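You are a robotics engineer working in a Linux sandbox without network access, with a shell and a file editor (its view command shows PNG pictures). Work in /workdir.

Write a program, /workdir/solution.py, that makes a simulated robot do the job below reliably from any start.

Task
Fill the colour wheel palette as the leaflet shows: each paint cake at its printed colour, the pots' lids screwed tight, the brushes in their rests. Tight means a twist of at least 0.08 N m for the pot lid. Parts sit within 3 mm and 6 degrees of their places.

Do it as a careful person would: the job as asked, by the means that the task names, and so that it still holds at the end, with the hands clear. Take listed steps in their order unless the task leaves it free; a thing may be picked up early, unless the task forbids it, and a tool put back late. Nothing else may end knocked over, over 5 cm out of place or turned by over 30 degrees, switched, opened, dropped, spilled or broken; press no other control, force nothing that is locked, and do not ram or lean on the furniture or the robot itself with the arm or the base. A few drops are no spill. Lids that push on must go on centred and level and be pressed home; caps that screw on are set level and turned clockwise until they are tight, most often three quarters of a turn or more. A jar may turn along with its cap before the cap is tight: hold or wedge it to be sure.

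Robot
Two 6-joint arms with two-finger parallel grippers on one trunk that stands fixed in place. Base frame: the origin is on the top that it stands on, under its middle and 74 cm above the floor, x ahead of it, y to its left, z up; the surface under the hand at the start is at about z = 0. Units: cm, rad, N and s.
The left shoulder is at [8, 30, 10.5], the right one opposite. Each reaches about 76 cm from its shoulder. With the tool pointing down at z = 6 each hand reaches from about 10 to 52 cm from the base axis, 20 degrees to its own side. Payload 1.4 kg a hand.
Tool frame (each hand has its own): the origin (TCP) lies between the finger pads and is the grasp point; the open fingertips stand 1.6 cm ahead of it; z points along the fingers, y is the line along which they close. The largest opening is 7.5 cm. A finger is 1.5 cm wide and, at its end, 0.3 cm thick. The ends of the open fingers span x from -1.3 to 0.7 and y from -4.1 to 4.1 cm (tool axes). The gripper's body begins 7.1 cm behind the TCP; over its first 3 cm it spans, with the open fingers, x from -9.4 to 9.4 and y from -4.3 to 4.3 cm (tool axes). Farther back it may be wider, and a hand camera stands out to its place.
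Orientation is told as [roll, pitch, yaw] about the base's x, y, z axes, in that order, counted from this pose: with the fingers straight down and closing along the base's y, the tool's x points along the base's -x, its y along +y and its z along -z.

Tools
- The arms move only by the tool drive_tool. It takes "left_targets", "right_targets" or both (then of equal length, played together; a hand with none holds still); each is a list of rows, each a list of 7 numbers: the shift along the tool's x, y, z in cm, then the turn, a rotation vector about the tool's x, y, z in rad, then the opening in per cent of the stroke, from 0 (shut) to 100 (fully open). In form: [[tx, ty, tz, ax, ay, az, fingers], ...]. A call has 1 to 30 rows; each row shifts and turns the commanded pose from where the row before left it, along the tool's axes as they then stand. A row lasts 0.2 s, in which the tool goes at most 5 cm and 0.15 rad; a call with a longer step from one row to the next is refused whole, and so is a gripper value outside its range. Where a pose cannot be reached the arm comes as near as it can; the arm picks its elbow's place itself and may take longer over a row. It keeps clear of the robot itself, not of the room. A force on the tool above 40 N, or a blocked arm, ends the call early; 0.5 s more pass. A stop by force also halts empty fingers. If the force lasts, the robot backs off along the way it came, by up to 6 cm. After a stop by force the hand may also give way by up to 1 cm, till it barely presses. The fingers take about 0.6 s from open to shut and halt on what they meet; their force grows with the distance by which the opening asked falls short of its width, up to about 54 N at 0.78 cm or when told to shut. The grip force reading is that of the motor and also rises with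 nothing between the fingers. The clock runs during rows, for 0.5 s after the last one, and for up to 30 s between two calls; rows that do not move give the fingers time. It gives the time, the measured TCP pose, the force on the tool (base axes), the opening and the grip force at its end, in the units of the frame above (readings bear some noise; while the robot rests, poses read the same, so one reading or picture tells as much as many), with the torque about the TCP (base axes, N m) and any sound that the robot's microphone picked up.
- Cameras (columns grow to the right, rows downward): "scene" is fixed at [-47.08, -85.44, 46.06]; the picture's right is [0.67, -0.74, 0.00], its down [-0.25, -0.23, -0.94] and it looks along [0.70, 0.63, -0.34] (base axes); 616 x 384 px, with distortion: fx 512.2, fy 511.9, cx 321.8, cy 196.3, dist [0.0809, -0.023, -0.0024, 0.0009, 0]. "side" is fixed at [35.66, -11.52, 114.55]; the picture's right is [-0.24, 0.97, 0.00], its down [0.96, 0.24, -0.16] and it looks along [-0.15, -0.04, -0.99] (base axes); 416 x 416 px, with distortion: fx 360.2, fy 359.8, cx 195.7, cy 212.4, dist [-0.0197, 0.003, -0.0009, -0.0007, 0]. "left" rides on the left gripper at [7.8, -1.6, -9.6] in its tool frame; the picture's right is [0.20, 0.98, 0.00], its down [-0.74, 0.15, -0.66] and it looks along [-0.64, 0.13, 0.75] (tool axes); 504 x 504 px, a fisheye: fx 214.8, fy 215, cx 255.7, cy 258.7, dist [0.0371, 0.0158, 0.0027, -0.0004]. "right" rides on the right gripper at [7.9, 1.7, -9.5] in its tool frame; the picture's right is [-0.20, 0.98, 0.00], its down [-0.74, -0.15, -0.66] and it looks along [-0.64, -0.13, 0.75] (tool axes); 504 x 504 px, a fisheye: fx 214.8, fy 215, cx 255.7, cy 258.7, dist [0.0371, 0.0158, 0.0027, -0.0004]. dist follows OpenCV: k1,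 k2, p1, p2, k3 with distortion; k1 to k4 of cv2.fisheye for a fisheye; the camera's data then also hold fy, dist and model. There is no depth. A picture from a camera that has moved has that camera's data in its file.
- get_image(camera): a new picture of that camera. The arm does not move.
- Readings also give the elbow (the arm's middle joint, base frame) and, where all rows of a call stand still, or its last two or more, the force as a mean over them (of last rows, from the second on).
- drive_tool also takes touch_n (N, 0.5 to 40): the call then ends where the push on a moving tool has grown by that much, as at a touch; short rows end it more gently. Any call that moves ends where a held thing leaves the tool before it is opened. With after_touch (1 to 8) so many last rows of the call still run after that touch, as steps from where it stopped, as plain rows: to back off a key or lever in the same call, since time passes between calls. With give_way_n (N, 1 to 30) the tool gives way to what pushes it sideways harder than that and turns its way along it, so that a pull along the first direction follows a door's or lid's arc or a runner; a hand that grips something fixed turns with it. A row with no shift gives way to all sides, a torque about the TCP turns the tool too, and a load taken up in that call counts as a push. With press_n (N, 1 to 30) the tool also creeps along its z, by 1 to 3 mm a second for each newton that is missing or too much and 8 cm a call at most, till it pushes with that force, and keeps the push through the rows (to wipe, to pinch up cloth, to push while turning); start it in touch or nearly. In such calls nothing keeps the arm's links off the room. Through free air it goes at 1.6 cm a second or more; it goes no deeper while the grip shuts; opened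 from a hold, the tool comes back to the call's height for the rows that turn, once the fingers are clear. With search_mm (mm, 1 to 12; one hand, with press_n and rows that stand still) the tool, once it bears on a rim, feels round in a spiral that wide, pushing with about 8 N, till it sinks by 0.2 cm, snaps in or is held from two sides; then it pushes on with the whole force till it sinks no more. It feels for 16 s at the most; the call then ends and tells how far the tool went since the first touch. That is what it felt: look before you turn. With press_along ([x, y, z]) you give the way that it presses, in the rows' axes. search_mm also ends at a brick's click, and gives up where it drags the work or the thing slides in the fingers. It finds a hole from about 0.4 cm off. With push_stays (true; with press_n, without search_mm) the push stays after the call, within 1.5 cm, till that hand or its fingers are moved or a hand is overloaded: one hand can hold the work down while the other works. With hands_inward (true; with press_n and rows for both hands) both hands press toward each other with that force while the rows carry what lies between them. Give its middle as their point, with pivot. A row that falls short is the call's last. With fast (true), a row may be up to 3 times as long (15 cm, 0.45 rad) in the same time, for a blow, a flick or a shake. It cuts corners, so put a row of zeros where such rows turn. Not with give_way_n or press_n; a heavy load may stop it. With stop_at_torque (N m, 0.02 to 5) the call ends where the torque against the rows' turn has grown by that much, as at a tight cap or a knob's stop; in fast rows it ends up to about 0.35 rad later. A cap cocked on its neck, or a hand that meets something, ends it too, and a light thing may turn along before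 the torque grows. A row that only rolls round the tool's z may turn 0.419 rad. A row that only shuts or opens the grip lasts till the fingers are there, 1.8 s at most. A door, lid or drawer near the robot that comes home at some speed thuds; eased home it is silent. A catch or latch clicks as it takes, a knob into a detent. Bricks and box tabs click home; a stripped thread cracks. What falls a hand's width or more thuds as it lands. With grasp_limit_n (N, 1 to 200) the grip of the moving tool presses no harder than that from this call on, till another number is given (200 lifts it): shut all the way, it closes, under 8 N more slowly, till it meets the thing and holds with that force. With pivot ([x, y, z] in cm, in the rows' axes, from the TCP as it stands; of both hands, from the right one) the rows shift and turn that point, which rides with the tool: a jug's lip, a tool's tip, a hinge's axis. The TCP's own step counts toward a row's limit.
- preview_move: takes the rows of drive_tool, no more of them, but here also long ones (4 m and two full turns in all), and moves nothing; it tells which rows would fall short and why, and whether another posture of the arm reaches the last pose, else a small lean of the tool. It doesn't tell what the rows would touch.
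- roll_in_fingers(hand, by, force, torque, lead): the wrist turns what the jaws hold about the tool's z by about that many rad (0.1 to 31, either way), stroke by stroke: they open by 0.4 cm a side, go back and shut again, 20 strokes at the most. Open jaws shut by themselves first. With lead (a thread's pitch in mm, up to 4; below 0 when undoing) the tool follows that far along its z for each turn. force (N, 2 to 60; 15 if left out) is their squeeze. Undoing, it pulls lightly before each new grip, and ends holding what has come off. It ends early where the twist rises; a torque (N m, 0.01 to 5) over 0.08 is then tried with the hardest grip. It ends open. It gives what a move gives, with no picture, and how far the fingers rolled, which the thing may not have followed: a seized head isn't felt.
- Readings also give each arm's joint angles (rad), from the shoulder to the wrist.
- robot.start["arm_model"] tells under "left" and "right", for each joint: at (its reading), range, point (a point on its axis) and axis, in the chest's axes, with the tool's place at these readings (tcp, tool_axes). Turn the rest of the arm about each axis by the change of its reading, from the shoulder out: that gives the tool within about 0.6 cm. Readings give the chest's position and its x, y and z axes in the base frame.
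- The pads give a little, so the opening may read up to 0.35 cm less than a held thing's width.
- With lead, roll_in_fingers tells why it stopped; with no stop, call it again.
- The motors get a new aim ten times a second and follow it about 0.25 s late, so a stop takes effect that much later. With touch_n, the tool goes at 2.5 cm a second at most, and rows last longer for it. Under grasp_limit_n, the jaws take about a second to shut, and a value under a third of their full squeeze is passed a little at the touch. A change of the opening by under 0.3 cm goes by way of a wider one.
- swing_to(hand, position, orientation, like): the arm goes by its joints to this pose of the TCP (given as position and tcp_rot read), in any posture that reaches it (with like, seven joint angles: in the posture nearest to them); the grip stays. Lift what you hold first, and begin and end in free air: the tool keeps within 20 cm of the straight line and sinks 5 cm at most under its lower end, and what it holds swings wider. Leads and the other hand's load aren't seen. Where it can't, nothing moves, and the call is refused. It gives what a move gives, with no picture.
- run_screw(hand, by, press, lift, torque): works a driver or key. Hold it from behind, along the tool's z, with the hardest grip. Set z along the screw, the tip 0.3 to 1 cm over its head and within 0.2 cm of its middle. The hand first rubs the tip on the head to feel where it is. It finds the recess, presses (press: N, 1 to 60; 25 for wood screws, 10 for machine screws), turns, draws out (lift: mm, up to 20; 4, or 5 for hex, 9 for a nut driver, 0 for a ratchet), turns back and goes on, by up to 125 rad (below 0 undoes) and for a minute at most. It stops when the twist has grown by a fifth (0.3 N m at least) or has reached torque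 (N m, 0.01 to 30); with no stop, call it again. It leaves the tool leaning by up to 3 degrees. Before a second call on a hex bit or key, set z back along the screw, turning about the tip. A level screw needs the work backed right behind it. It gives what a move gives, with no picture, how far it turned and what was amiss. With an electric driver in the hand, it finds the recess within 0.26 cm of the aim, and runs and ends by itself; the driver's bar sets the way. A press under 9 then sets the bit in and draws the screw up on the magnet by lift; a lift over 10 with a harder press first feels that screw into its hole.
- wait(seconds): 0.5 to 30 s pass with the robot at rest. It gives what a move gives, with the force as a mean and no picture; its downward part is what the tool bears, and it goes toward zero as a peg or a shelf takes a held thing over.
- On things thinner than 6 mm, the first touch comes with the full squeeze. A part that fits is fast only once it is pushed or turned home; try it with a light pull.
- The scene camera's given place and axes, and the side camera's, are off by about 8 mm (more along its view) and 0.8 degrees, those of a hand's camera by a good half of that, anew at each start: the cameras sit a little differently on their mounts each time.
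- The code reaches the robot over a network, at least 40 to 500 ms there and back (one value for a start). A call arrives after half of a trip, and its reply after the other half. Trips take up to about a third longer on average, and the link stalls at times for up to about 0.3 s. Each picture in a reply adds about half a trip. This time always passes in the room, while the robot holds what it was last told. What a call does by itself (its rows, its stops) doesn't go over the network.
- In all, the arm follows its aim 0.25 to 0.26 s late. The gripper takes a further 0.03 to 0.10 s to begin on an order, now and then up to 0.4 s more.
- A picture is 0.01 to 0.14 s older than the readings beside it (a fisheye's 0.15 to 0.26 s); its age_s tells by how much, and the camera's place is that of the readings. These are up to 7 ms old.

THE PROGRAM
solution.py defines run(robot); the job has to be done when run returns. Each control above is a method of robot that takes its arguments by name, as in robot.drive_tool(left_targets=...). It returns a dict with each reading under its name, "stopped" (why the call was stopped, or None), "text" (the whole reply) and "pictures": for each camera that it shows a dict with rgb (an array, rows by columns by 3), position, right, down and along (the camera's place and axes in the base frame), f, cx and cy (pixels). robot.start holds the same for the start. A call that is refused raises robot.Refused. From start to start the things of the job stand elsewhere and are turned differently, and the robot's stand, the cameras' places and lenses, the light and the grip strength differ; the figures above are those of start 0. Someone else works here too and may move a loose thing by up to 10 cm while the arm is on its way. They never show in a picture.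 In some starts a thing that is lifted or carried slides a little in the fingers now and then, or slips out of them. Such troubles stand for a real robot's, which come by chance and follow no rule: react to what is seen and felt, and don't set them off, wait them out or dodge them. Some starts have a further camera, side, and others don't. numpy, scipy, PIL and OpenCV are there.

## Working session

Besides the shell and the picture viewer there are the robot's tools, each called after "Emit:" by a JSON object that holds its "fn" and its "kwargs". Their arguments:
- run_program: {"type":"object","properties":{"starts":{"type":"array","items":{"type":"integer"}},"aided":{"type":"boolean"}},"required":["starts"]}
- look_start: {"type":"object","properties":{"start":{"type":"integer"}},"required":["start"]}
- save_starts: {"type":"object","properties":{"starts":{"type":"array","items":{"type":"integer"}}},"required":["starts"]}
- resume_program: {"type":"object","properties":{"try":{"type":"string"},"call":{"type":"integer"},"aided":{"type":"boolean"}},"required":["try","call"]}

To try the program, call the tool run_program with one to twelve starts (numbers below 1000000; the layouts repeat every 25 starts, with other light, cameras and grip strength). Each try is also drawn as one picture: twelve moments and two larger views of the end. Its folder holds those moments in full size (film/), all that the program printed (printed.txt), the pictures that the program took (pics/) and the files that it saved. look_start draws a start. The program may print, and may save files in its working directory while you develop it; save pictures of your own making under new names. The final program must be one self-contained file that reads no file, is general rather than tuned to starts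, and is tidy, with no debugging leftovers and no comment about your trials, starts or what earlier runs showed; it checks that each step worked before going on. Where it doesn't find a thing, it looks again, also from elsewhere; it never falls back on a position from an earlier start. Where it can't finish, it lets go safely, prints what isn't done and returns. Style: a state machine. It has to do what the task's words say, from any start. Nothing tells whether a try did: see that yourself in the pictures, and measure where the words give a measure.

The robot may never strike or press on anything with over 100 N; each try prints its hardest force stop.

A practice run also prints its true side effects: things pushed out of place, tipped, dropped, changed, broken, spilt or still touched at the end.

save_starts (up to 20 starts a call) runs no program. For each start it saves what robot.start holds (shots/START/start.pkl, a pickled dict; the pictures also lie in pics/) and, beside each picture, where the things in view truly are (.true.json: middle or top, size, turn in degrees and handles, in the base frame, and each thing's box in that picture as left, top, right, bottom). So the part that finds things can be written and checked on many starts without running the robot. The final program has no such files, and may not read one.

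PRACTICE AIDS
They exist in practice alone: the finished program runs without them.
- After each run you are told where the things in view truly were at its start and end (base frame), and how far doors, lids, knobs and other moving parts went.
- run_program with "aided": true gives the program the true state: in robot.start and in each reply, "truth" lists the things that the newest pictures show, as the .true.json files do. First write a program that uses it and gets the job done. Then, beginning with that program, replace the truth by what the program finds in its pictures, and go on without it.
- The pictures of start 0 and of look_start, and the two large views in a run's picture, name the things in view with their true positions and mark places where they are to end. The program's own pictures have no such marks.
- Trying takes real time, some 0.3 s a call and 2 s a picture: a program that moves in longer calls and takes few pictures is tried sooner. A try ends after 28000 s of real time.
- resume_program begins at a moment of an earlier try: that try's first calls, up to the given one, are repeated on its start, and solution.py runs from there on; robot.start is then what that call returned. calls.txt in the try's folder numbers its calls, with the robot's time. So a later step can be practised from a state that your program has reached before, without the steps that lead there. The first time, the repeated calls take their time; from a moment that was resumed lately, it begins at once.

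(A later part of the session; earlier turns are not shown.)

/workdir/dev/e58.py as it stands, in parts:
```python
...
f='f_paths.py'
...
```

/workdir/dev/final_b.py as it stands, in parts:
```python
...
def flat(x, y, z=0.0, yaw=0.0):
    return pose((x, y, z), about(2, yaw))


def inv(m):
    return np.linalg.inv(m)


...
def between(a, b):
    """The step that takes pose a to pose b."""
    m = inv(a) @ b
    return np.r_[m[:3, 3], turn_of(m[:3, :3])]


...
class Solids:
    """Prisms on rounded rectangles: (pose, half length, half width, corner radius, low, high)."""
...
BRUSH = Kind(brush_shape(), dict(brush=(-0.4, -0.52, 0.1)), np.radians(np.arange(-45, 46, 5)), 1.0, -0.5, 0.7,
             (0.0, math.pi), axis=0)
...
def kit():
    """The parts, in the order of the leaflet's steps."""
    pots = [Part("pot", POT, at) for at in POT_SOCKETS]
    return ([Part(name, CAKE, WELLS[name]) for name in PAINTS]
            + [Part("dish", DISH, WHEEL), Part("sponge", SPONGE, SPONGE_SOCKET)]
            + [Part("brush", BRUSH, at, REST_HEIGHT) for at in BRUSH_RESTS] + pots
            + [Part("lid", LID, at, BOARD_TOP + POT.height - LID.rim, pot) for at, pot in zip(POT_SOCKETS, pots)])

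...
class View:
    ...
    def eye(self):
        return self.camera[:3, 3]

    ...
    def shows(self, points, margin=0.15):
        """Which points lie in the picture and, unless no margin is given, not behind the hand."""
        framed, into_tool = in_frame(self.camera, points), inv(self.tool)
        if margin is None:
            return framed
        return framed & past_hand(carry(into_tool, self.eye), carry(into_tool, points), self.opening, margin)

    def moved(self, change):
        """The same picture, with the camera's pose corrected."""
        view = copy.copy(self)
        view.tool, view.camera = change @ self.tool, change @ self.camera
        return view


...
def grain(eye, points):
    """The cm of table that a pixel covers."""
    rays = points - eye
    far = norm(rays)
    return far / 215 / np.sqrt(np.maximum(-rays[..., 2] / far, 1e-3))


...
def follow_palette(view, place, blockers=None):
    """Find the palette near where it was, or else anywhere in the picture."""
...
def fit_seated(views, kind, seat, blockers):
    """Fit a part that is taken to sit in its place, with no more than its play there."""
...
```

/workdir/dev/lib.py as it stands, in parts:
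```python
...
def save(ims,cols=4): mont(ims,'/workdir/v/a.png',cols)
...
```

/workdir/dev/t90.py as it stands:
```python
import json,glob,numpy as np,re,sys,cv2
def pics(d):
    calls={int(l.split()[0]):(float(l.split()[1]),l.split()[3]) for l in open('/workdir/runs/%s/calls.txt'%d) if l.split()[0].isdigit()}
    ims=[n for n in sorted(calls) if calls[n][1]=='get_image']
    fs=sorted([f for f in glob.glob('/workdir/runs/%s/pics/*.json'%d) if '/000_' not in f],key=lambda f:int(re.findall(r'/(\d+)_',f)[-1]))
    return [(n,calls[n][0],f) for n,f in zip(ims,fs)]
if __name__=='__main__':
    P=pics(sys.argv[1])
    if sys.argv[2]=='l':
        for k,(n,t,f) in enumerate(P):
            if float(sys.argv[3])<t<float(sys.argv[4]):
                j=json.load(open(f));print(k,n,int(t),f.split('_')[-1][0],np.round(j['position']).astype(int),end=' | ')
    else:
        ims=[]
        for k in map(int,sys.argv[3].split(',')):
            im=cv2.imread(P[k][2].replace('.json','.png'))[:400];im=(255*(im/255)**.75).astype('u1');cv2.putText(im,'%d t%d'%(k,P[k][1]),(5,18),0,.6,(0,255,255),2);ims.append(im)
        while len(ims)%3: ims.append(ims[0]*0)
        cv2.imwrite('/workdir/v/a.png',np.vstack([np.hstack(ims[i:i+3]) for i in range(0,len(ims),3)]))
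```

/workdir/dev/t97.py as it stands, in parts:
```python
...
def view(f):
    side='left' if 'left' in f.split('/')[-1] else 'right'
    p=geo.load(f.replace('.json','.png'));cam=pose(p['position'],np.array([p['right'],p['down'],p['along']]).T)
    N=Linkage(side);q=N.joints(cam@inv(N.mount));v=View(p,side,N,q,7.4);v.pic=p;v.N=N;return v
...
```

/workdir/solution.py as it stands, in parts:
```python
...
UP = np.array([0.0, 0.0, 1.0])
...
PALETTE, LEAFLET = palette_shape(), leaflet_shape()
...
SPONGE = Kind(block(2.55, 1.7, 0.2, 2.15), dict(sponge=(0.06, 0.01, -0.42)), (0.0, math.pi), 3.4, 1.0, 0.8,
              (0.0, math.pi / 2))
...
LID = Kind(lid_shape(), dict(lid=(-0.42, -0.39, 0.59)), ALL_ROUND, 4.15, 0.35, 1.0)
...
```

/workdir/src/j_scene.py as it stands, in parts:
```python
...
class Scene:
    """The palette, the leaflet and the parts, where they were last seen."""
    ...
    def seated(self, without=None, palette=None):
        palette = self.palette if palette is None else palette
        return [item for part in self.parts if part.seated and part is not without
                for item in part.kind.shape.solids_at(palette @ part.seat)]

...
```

View /workdir/v/a.png

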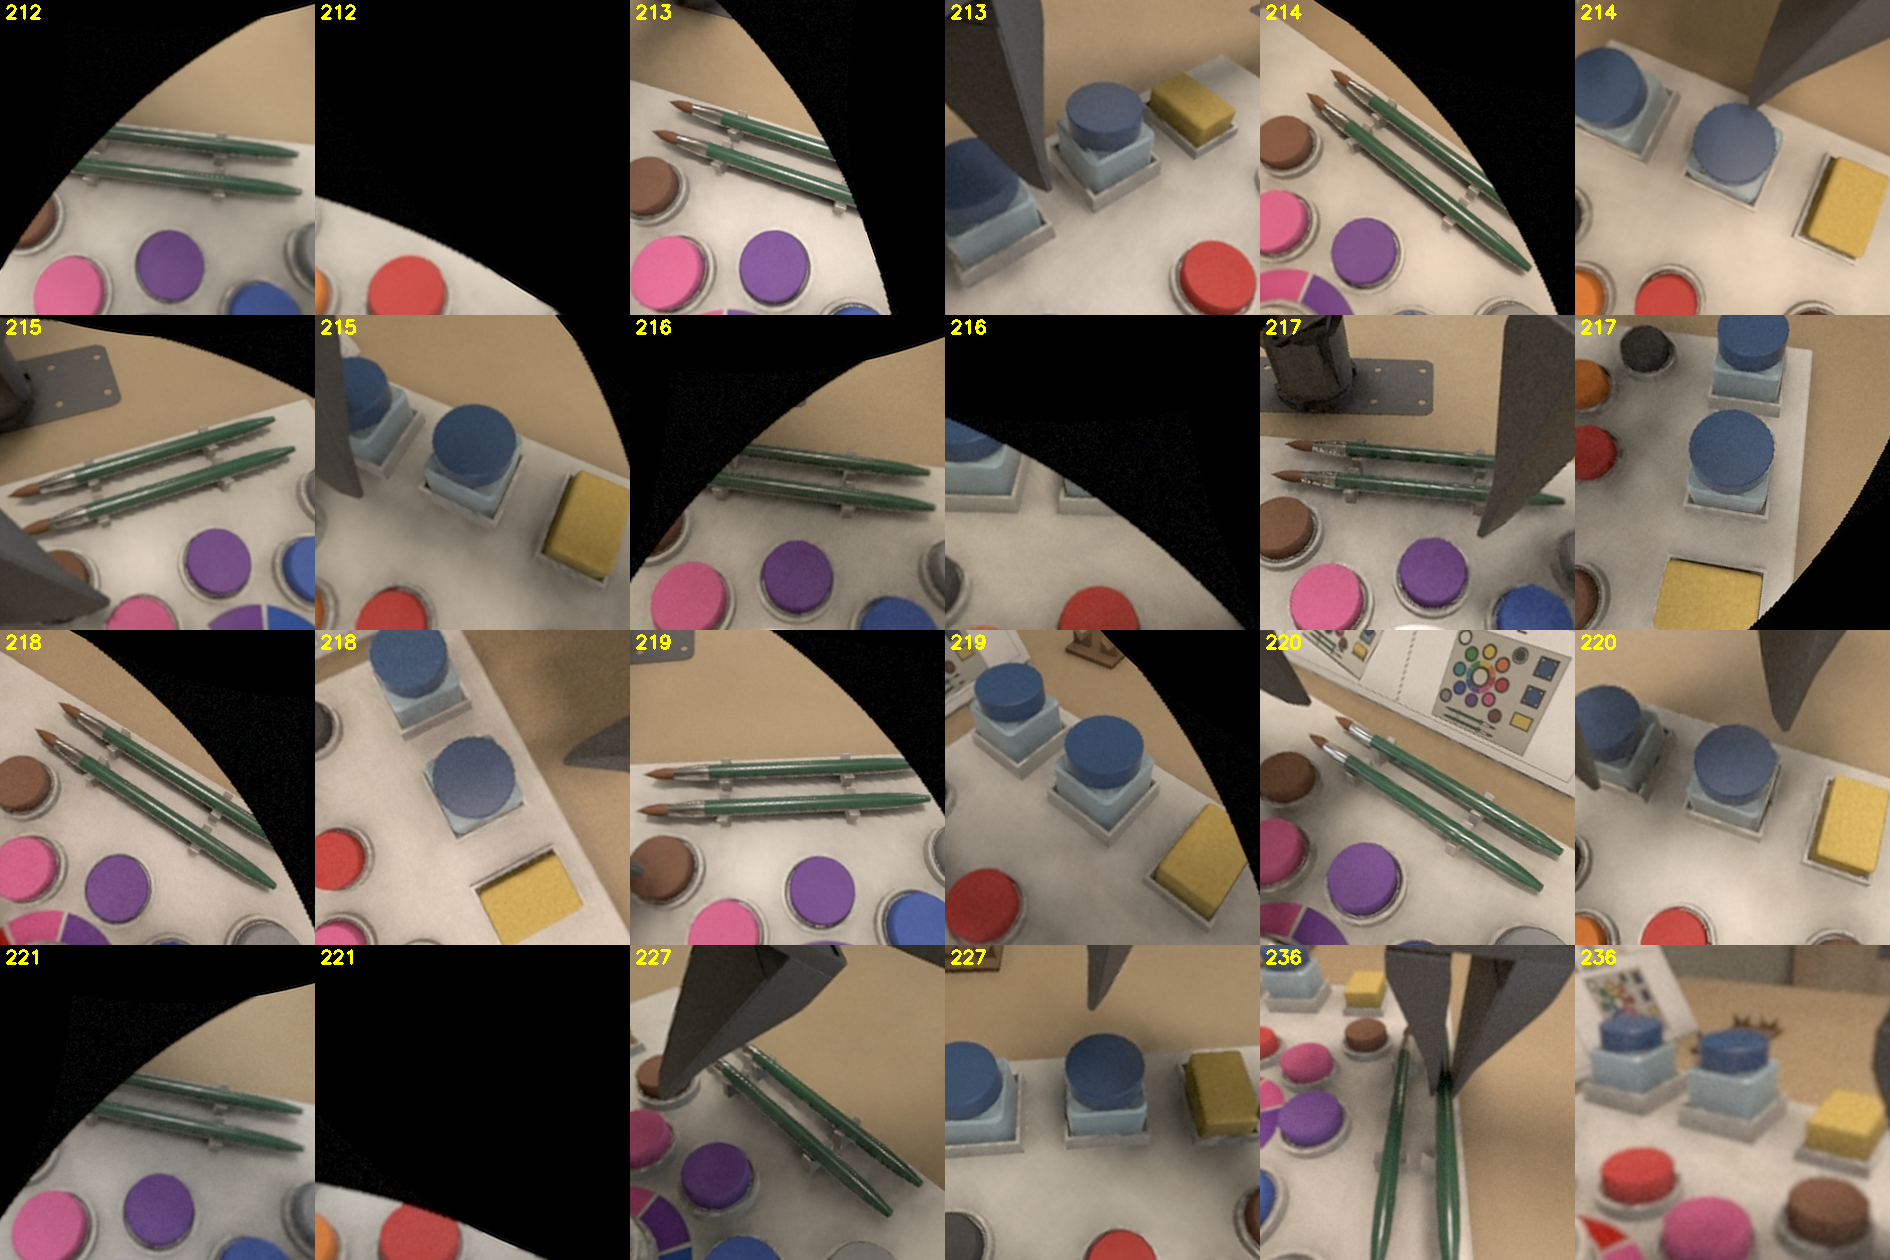

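```bash
cd /workdir/dev; python t90.py 026_start236 l 1230 1700; echo; cat > t98.py <<'E'
from t97 import *
def track(run,ks):
    P=pics(run);parts=kit();sc=Scene();sc.parts=parts
    for p in parts: p.seated=True
    out=[]
    pal=flat(37.3,-9.8,0,math.radians(-45))
    for k in ks:
        v=view(P[k][2]);f=follow_palette(v,pal,Solids(sc.seated(palette=pal)))
        if f is None: print(k,'no palette');continue
        w=v.moved(inv(f.place));w.pic=v.pic;o=[]
        for p in parts:
            if p.kind is BRUSH and w.shows(p.seat[:3,3]):
                g=fit_seated([w],p.kind,p.seat,Solids(sc.seated(p,np.eye(4))));b=between(p.seat,g.place);o.append('%.2f,%.2f,%.2f s%.2f n%d g%.2f'%(*b[:3],g.share,g.count,grain(w.eye,p.seat[:3,3])))
        print(k,int(P[k][1]),'pal %.2f'%f.share,o,flush=True)
n=len(pics('026_start236'));track('026_start236',range(n-24,n))
E
timeout 150 python t98.py; n=$(python -c "
from t90 import pics;n=len(pics('026_start236'));print(','.join(map(str,range(n-9,n))))"); python t90.py 026_start236 v $n
```

```text
146 681 1243 r [ 42 -24  18] | 147 686 1249 r [ 42 -25  17] | 148 689 1253 r [ 41 -24  17] | 149 730 1354 r [ 46 -27  18] | 150 733 1360 r [34 -3 19] | 151 736 1364 r [ 45 -13  21] | 152 739 1368 r [30  2 20] | 153 742 1372 r [30 -6 15] | 154 745 1380 r [20 -1 15] | 155 753 1394 r [  9 -11  11] | 156 759 1402 r [ 10 -10  14] | 157 766 1415 r [23 -5 14] | 158 770 1420 r [23 -6 13] | 159 774 1425 r [23 -6 16] | 160 777 1432 r [24 -6 14] | 161 785 1444 r [23 -6 13] | 162 789 1449 r [23 -6 12] | 163 791 1451 r [23 -6 12] | 164 794 1455 r [23 -6 15] | 165 797 1459 r [20 -9 15] | 166 804 1469 r [20 -9 13] | 167 809 1475 r [20 -8 13] | 168 813 1479 r [20 -9 13] | 169 815 1481 r [20 -8 12] | 170 818 1485 r [20 -9 15] | 171 821 1489 r [34 -3 19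] | 172 824 1494 r [ 45 -13  21] | 173 827 1497 r [30  2 20] | 174 830 1501 r [31 -6 15] | 175 833 1507 r [23 -6 14] | 176 843 1521 r [23 -7 14] | 177 846 1525 r [23 -6 12] | 178 848 1527 r [23 -6 11] | 179 851 1531 r [23 -6 14] | 180 854 1534 r [20 -9 15] | 181 861 1545 r [20 -9 13] | 182 864 1548 r [20 -8 12] | 183 866 1550 r [21 -8 12] | 184 869 1554 r [20 -8 15] | 185 872 1558 r [34 -3 18] | 186 875 1563 r [ 45 -13  21] | 187 878 1566 r [30  2 20] | 188 881 1570 r [31 -6 15] | 189 884 1576 r [19 -9 15] | 190 891 1586 r [20 -9 13] | 191 894 1589 r [20 -8 13] | 192 896 1591 r [21 -8 12] | 193 899 1595 r [20 -9 15] | 
170 1485 pal 0.70 ['-0.28,-0.02,0.00 s0.71 n87 g0.09', '-0.24,-0.04,-0.03 s0.73 n90 g0.09']
171 1489 pal 0.73 ['-0.23,-0.04,0.05 s0.79 n68 g0.11', '-0.27,-0.12,0.07 s0.84 n63 g0.12']
172 1494 pal 0.83 []
173 1497 pal 0.74 ['-0.24,-0.09,0.04 s0.80 n92 g0.13', '-0.28,-0.14,0.05 s0.83 n86 g0.14']
174 1501 pal 0.62 ['-0.18,-0.07,0.04 s0.79 n58 g0.08', '-0.23,-0.14,0.05 s0.77 n50 g0.09']
175 1507 pal 0.66 ['-0.13,-0.08,-0.02 s0.76 n93 g0.08', '-0.18,-0.13,-0.02 s0.77 n95 g0.09']
176 1521 pal 0.67 ['-4.46,-0.16,-0.03 s0.49 n52 g0.08', '-4.34,-0.07,-0.01 s0.49 n55 g0.08']
177 1525 pal 0.65 ['-4.25,-0.16,0.02 s0.53 n60 g0.08', '-4.23,-0.09,-0.01 s0.60 n67 g0.08']
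178 1527 pal 0.67 ['-0.07,-0.32,-0.04 s0.69 n78 g0.08', '-0.19,-0.11,-0.01 s0.69 n82 g0.08']
179 1531 pal 0.65 ['-0.09,-0.05,-0.01 s0.64 n79 g0.08', '-0.20,-0.11,-0.03 s0.81 n100 g0.09']
180 1534 pal 0.67 ['-0.06,-0.05,-0.02 s0.64 n79 g0.09', '-0.24,-0.04,-0.03 s0.78 n96 g0.09']
181 1545 pal 0.68 ['-0.07,-0.00,-0.03 s0.59 n73 g0.08', '4.50,0.00,0.00 s0.00 n0 g0.08']
182 1548 pal 0.66 ['-0.28,-0.10,-0.01 s0.66 n81 g0.08', '-4.34,0.06,0.01 s0.50 n56 g0.08']
183 1550 pal 0.64 ['-0.05,-0.10,-0.05 s0.70 n84 g0.08', '-4.50,-0.13,-0.05 s0.52 n55 g0.08']
184 1554 pal 0.68 ['-0.28,-0.05,0.00 s0.64 n79 g0.09', '-0.20,-0.04,-0.06 s0.74 n91 g0.09']
185 1558 pal 0.72 ['-0.14,-0.06,0.04 s0.84 n72 g0.11', '-0.27,-0.11,0.07 s0.86 n64 g0.12']
186 1563 pal 0.82 []
187 1566 pal 0.72 ['-0.28,-0.04,0.05 s0.83 n95 g0.13', '-0.37,-0.11,0.06 s0.79 n81 g0.14']
188 1570 pal 0.64 ['-0.14,-0.03,0.04 s0.85 n61 g0.08', '-0.27,-0.11,0.07 s0.80 n51 g0.09']
189 1576 pal 0.69 ['-0.06,-0.04,-0.01 s0.60 n74 g0.09', '-0.17,-0.07,0.00 s0.85 n104 g0.09']
190 1586 pal 0.66 ['-0.23,-0.03,0.01 s0.53 n65 g0.08', '-4.50,0.00,0.00 s0.00 n0 g0.08']
191 1589 pal 0.64 ['-0.07,-0.09,-0.05 s0.66 n81 g0.08', '-4.36,0.05,0.00 s0.57 n60 g0.08']
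192 1591 pal 0.68 ['-0.05,-0.11,-0.03 s0.62 n75 g0.08', '-4.50,-0.13,-0.03 s0.50 n53 g0.08']
193 1595 pal 0.70 ['-0.23,-0.05,-0.02 s0.68 n84 g0.09', '-0.25,-0.04,-0.02 s0.78 n96 g0.09']
```

View /workdir/v/a.png

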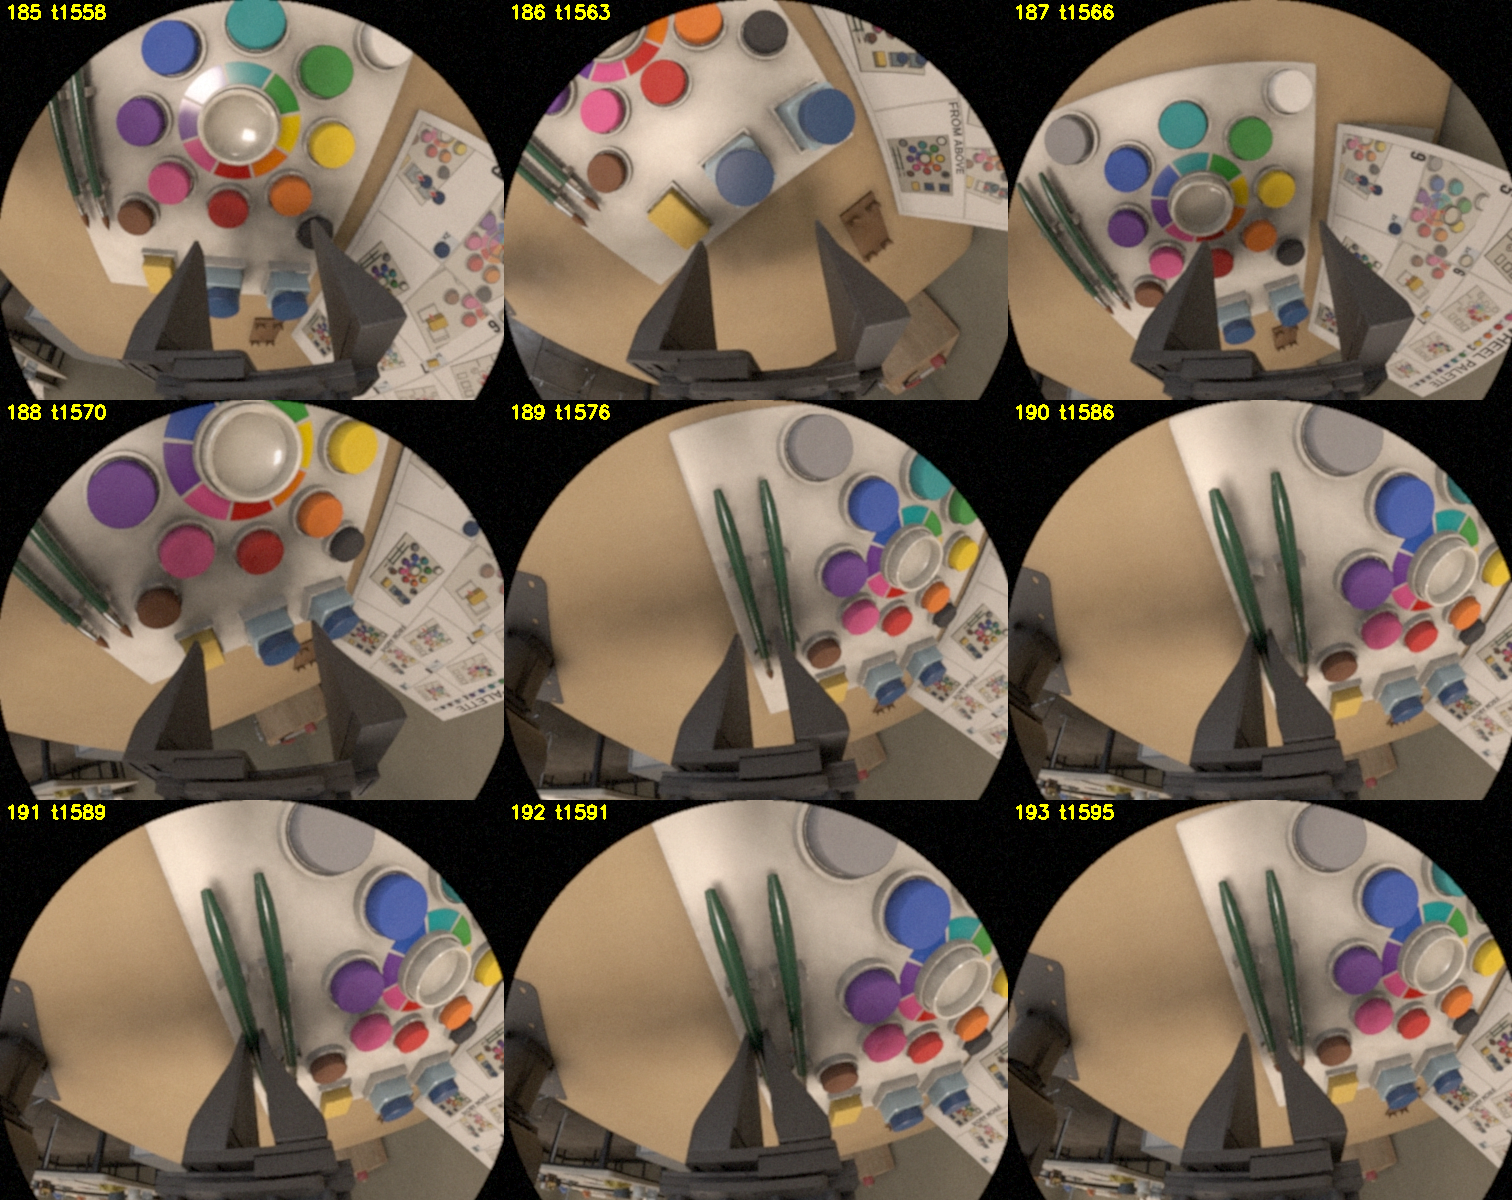

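```bash
cd /workdir/dev; cat > t99.py <<'E'
from t97 import *
ims=[]
for run,pal in (('026_start212',(29,-23)),('026_start216',(29,-23.6)),('026_start221',(29,-23))):
    P=pics(run);parts=kit();sc=Scene();sc.parts=parts;T=flat(*pal,0,-math.pi/2);W=[]
    for p in parts: p.seated=True
    for _,_,f in P[-4:]:
        v=view(f);ims.append((255*(cv2.imread(f.replace('.json','.png'))[:380,20:490]/255)**.75).astype('u1'));cv2.putText(ims[-1],run[-3:],(5,18),0,.6,(0,255,255),2)
        g=follow_palette(v,T,Solids(sc.seated(palette=T)))
        if g is not None: W.append(v.moved(inv(g.place)))
    o=[]
    for p in parts:
        if p.kind in(SPONGE,LID):
            vs=[w for w in W if w.shows(p.seat[:3,3]+p.kind.height*UP)]
            if vs: g=fit_seated(vs,p.kind,p.seat,Solids(sc.seated(p,np.eye(4))+PALETTE.solids));b=between(p.seat,g.place);o.append('%s %.2f,%.2f,%.2f s%.2f n%d'%(p.name,*b[:3],g.share,len(vs)))
    print(run,o,flush=True)
save(ims,4)
E
timeout 120 python t99.py; cmp ../solution.py ../runs/026_start236/solution.py && echo same file
```

```text
026_start212 ['sponge -0.03,0.00,0.03 s0.87 n2', 'lid -0.02,-0.10,-0.00 s0.81 n2', 'lid 0.04,0.01,0.05 s0.60 n2']
026_start216 ['sponge 0.01,0.01,0.04 s0.98 n1', 'lid -0.03,-0.06,-0.04 s0.73 n2', 'lid -0.05,-0.05,-0.05 s0.71 n2']
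026_start221 ['sponge 0.00,0.03,0.04 s0.85 n1', 'lid 0.02,-0.06,-0.03 s0.71 n2', 'lid -0.12,-0.10,0.14 s0.93 n1']
same file
```

View /workdir/v/a.png

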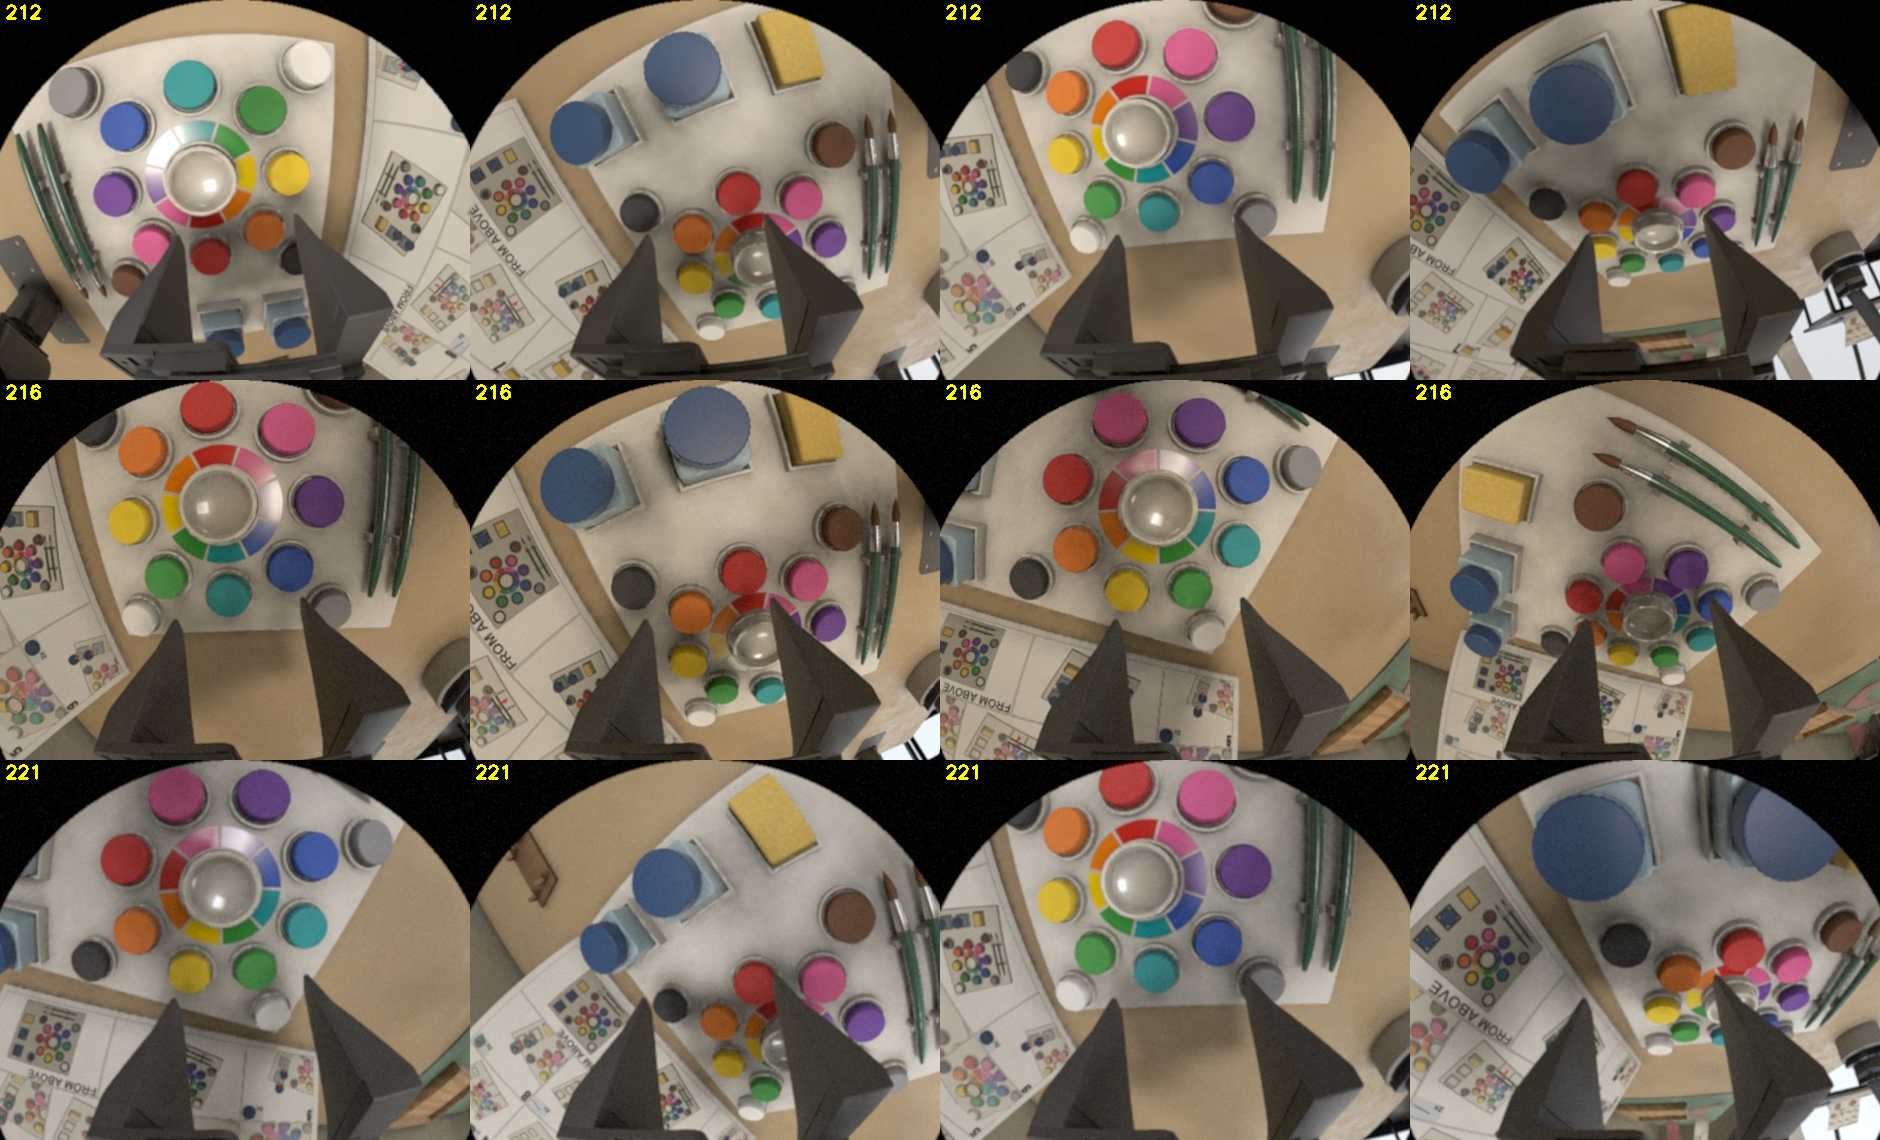

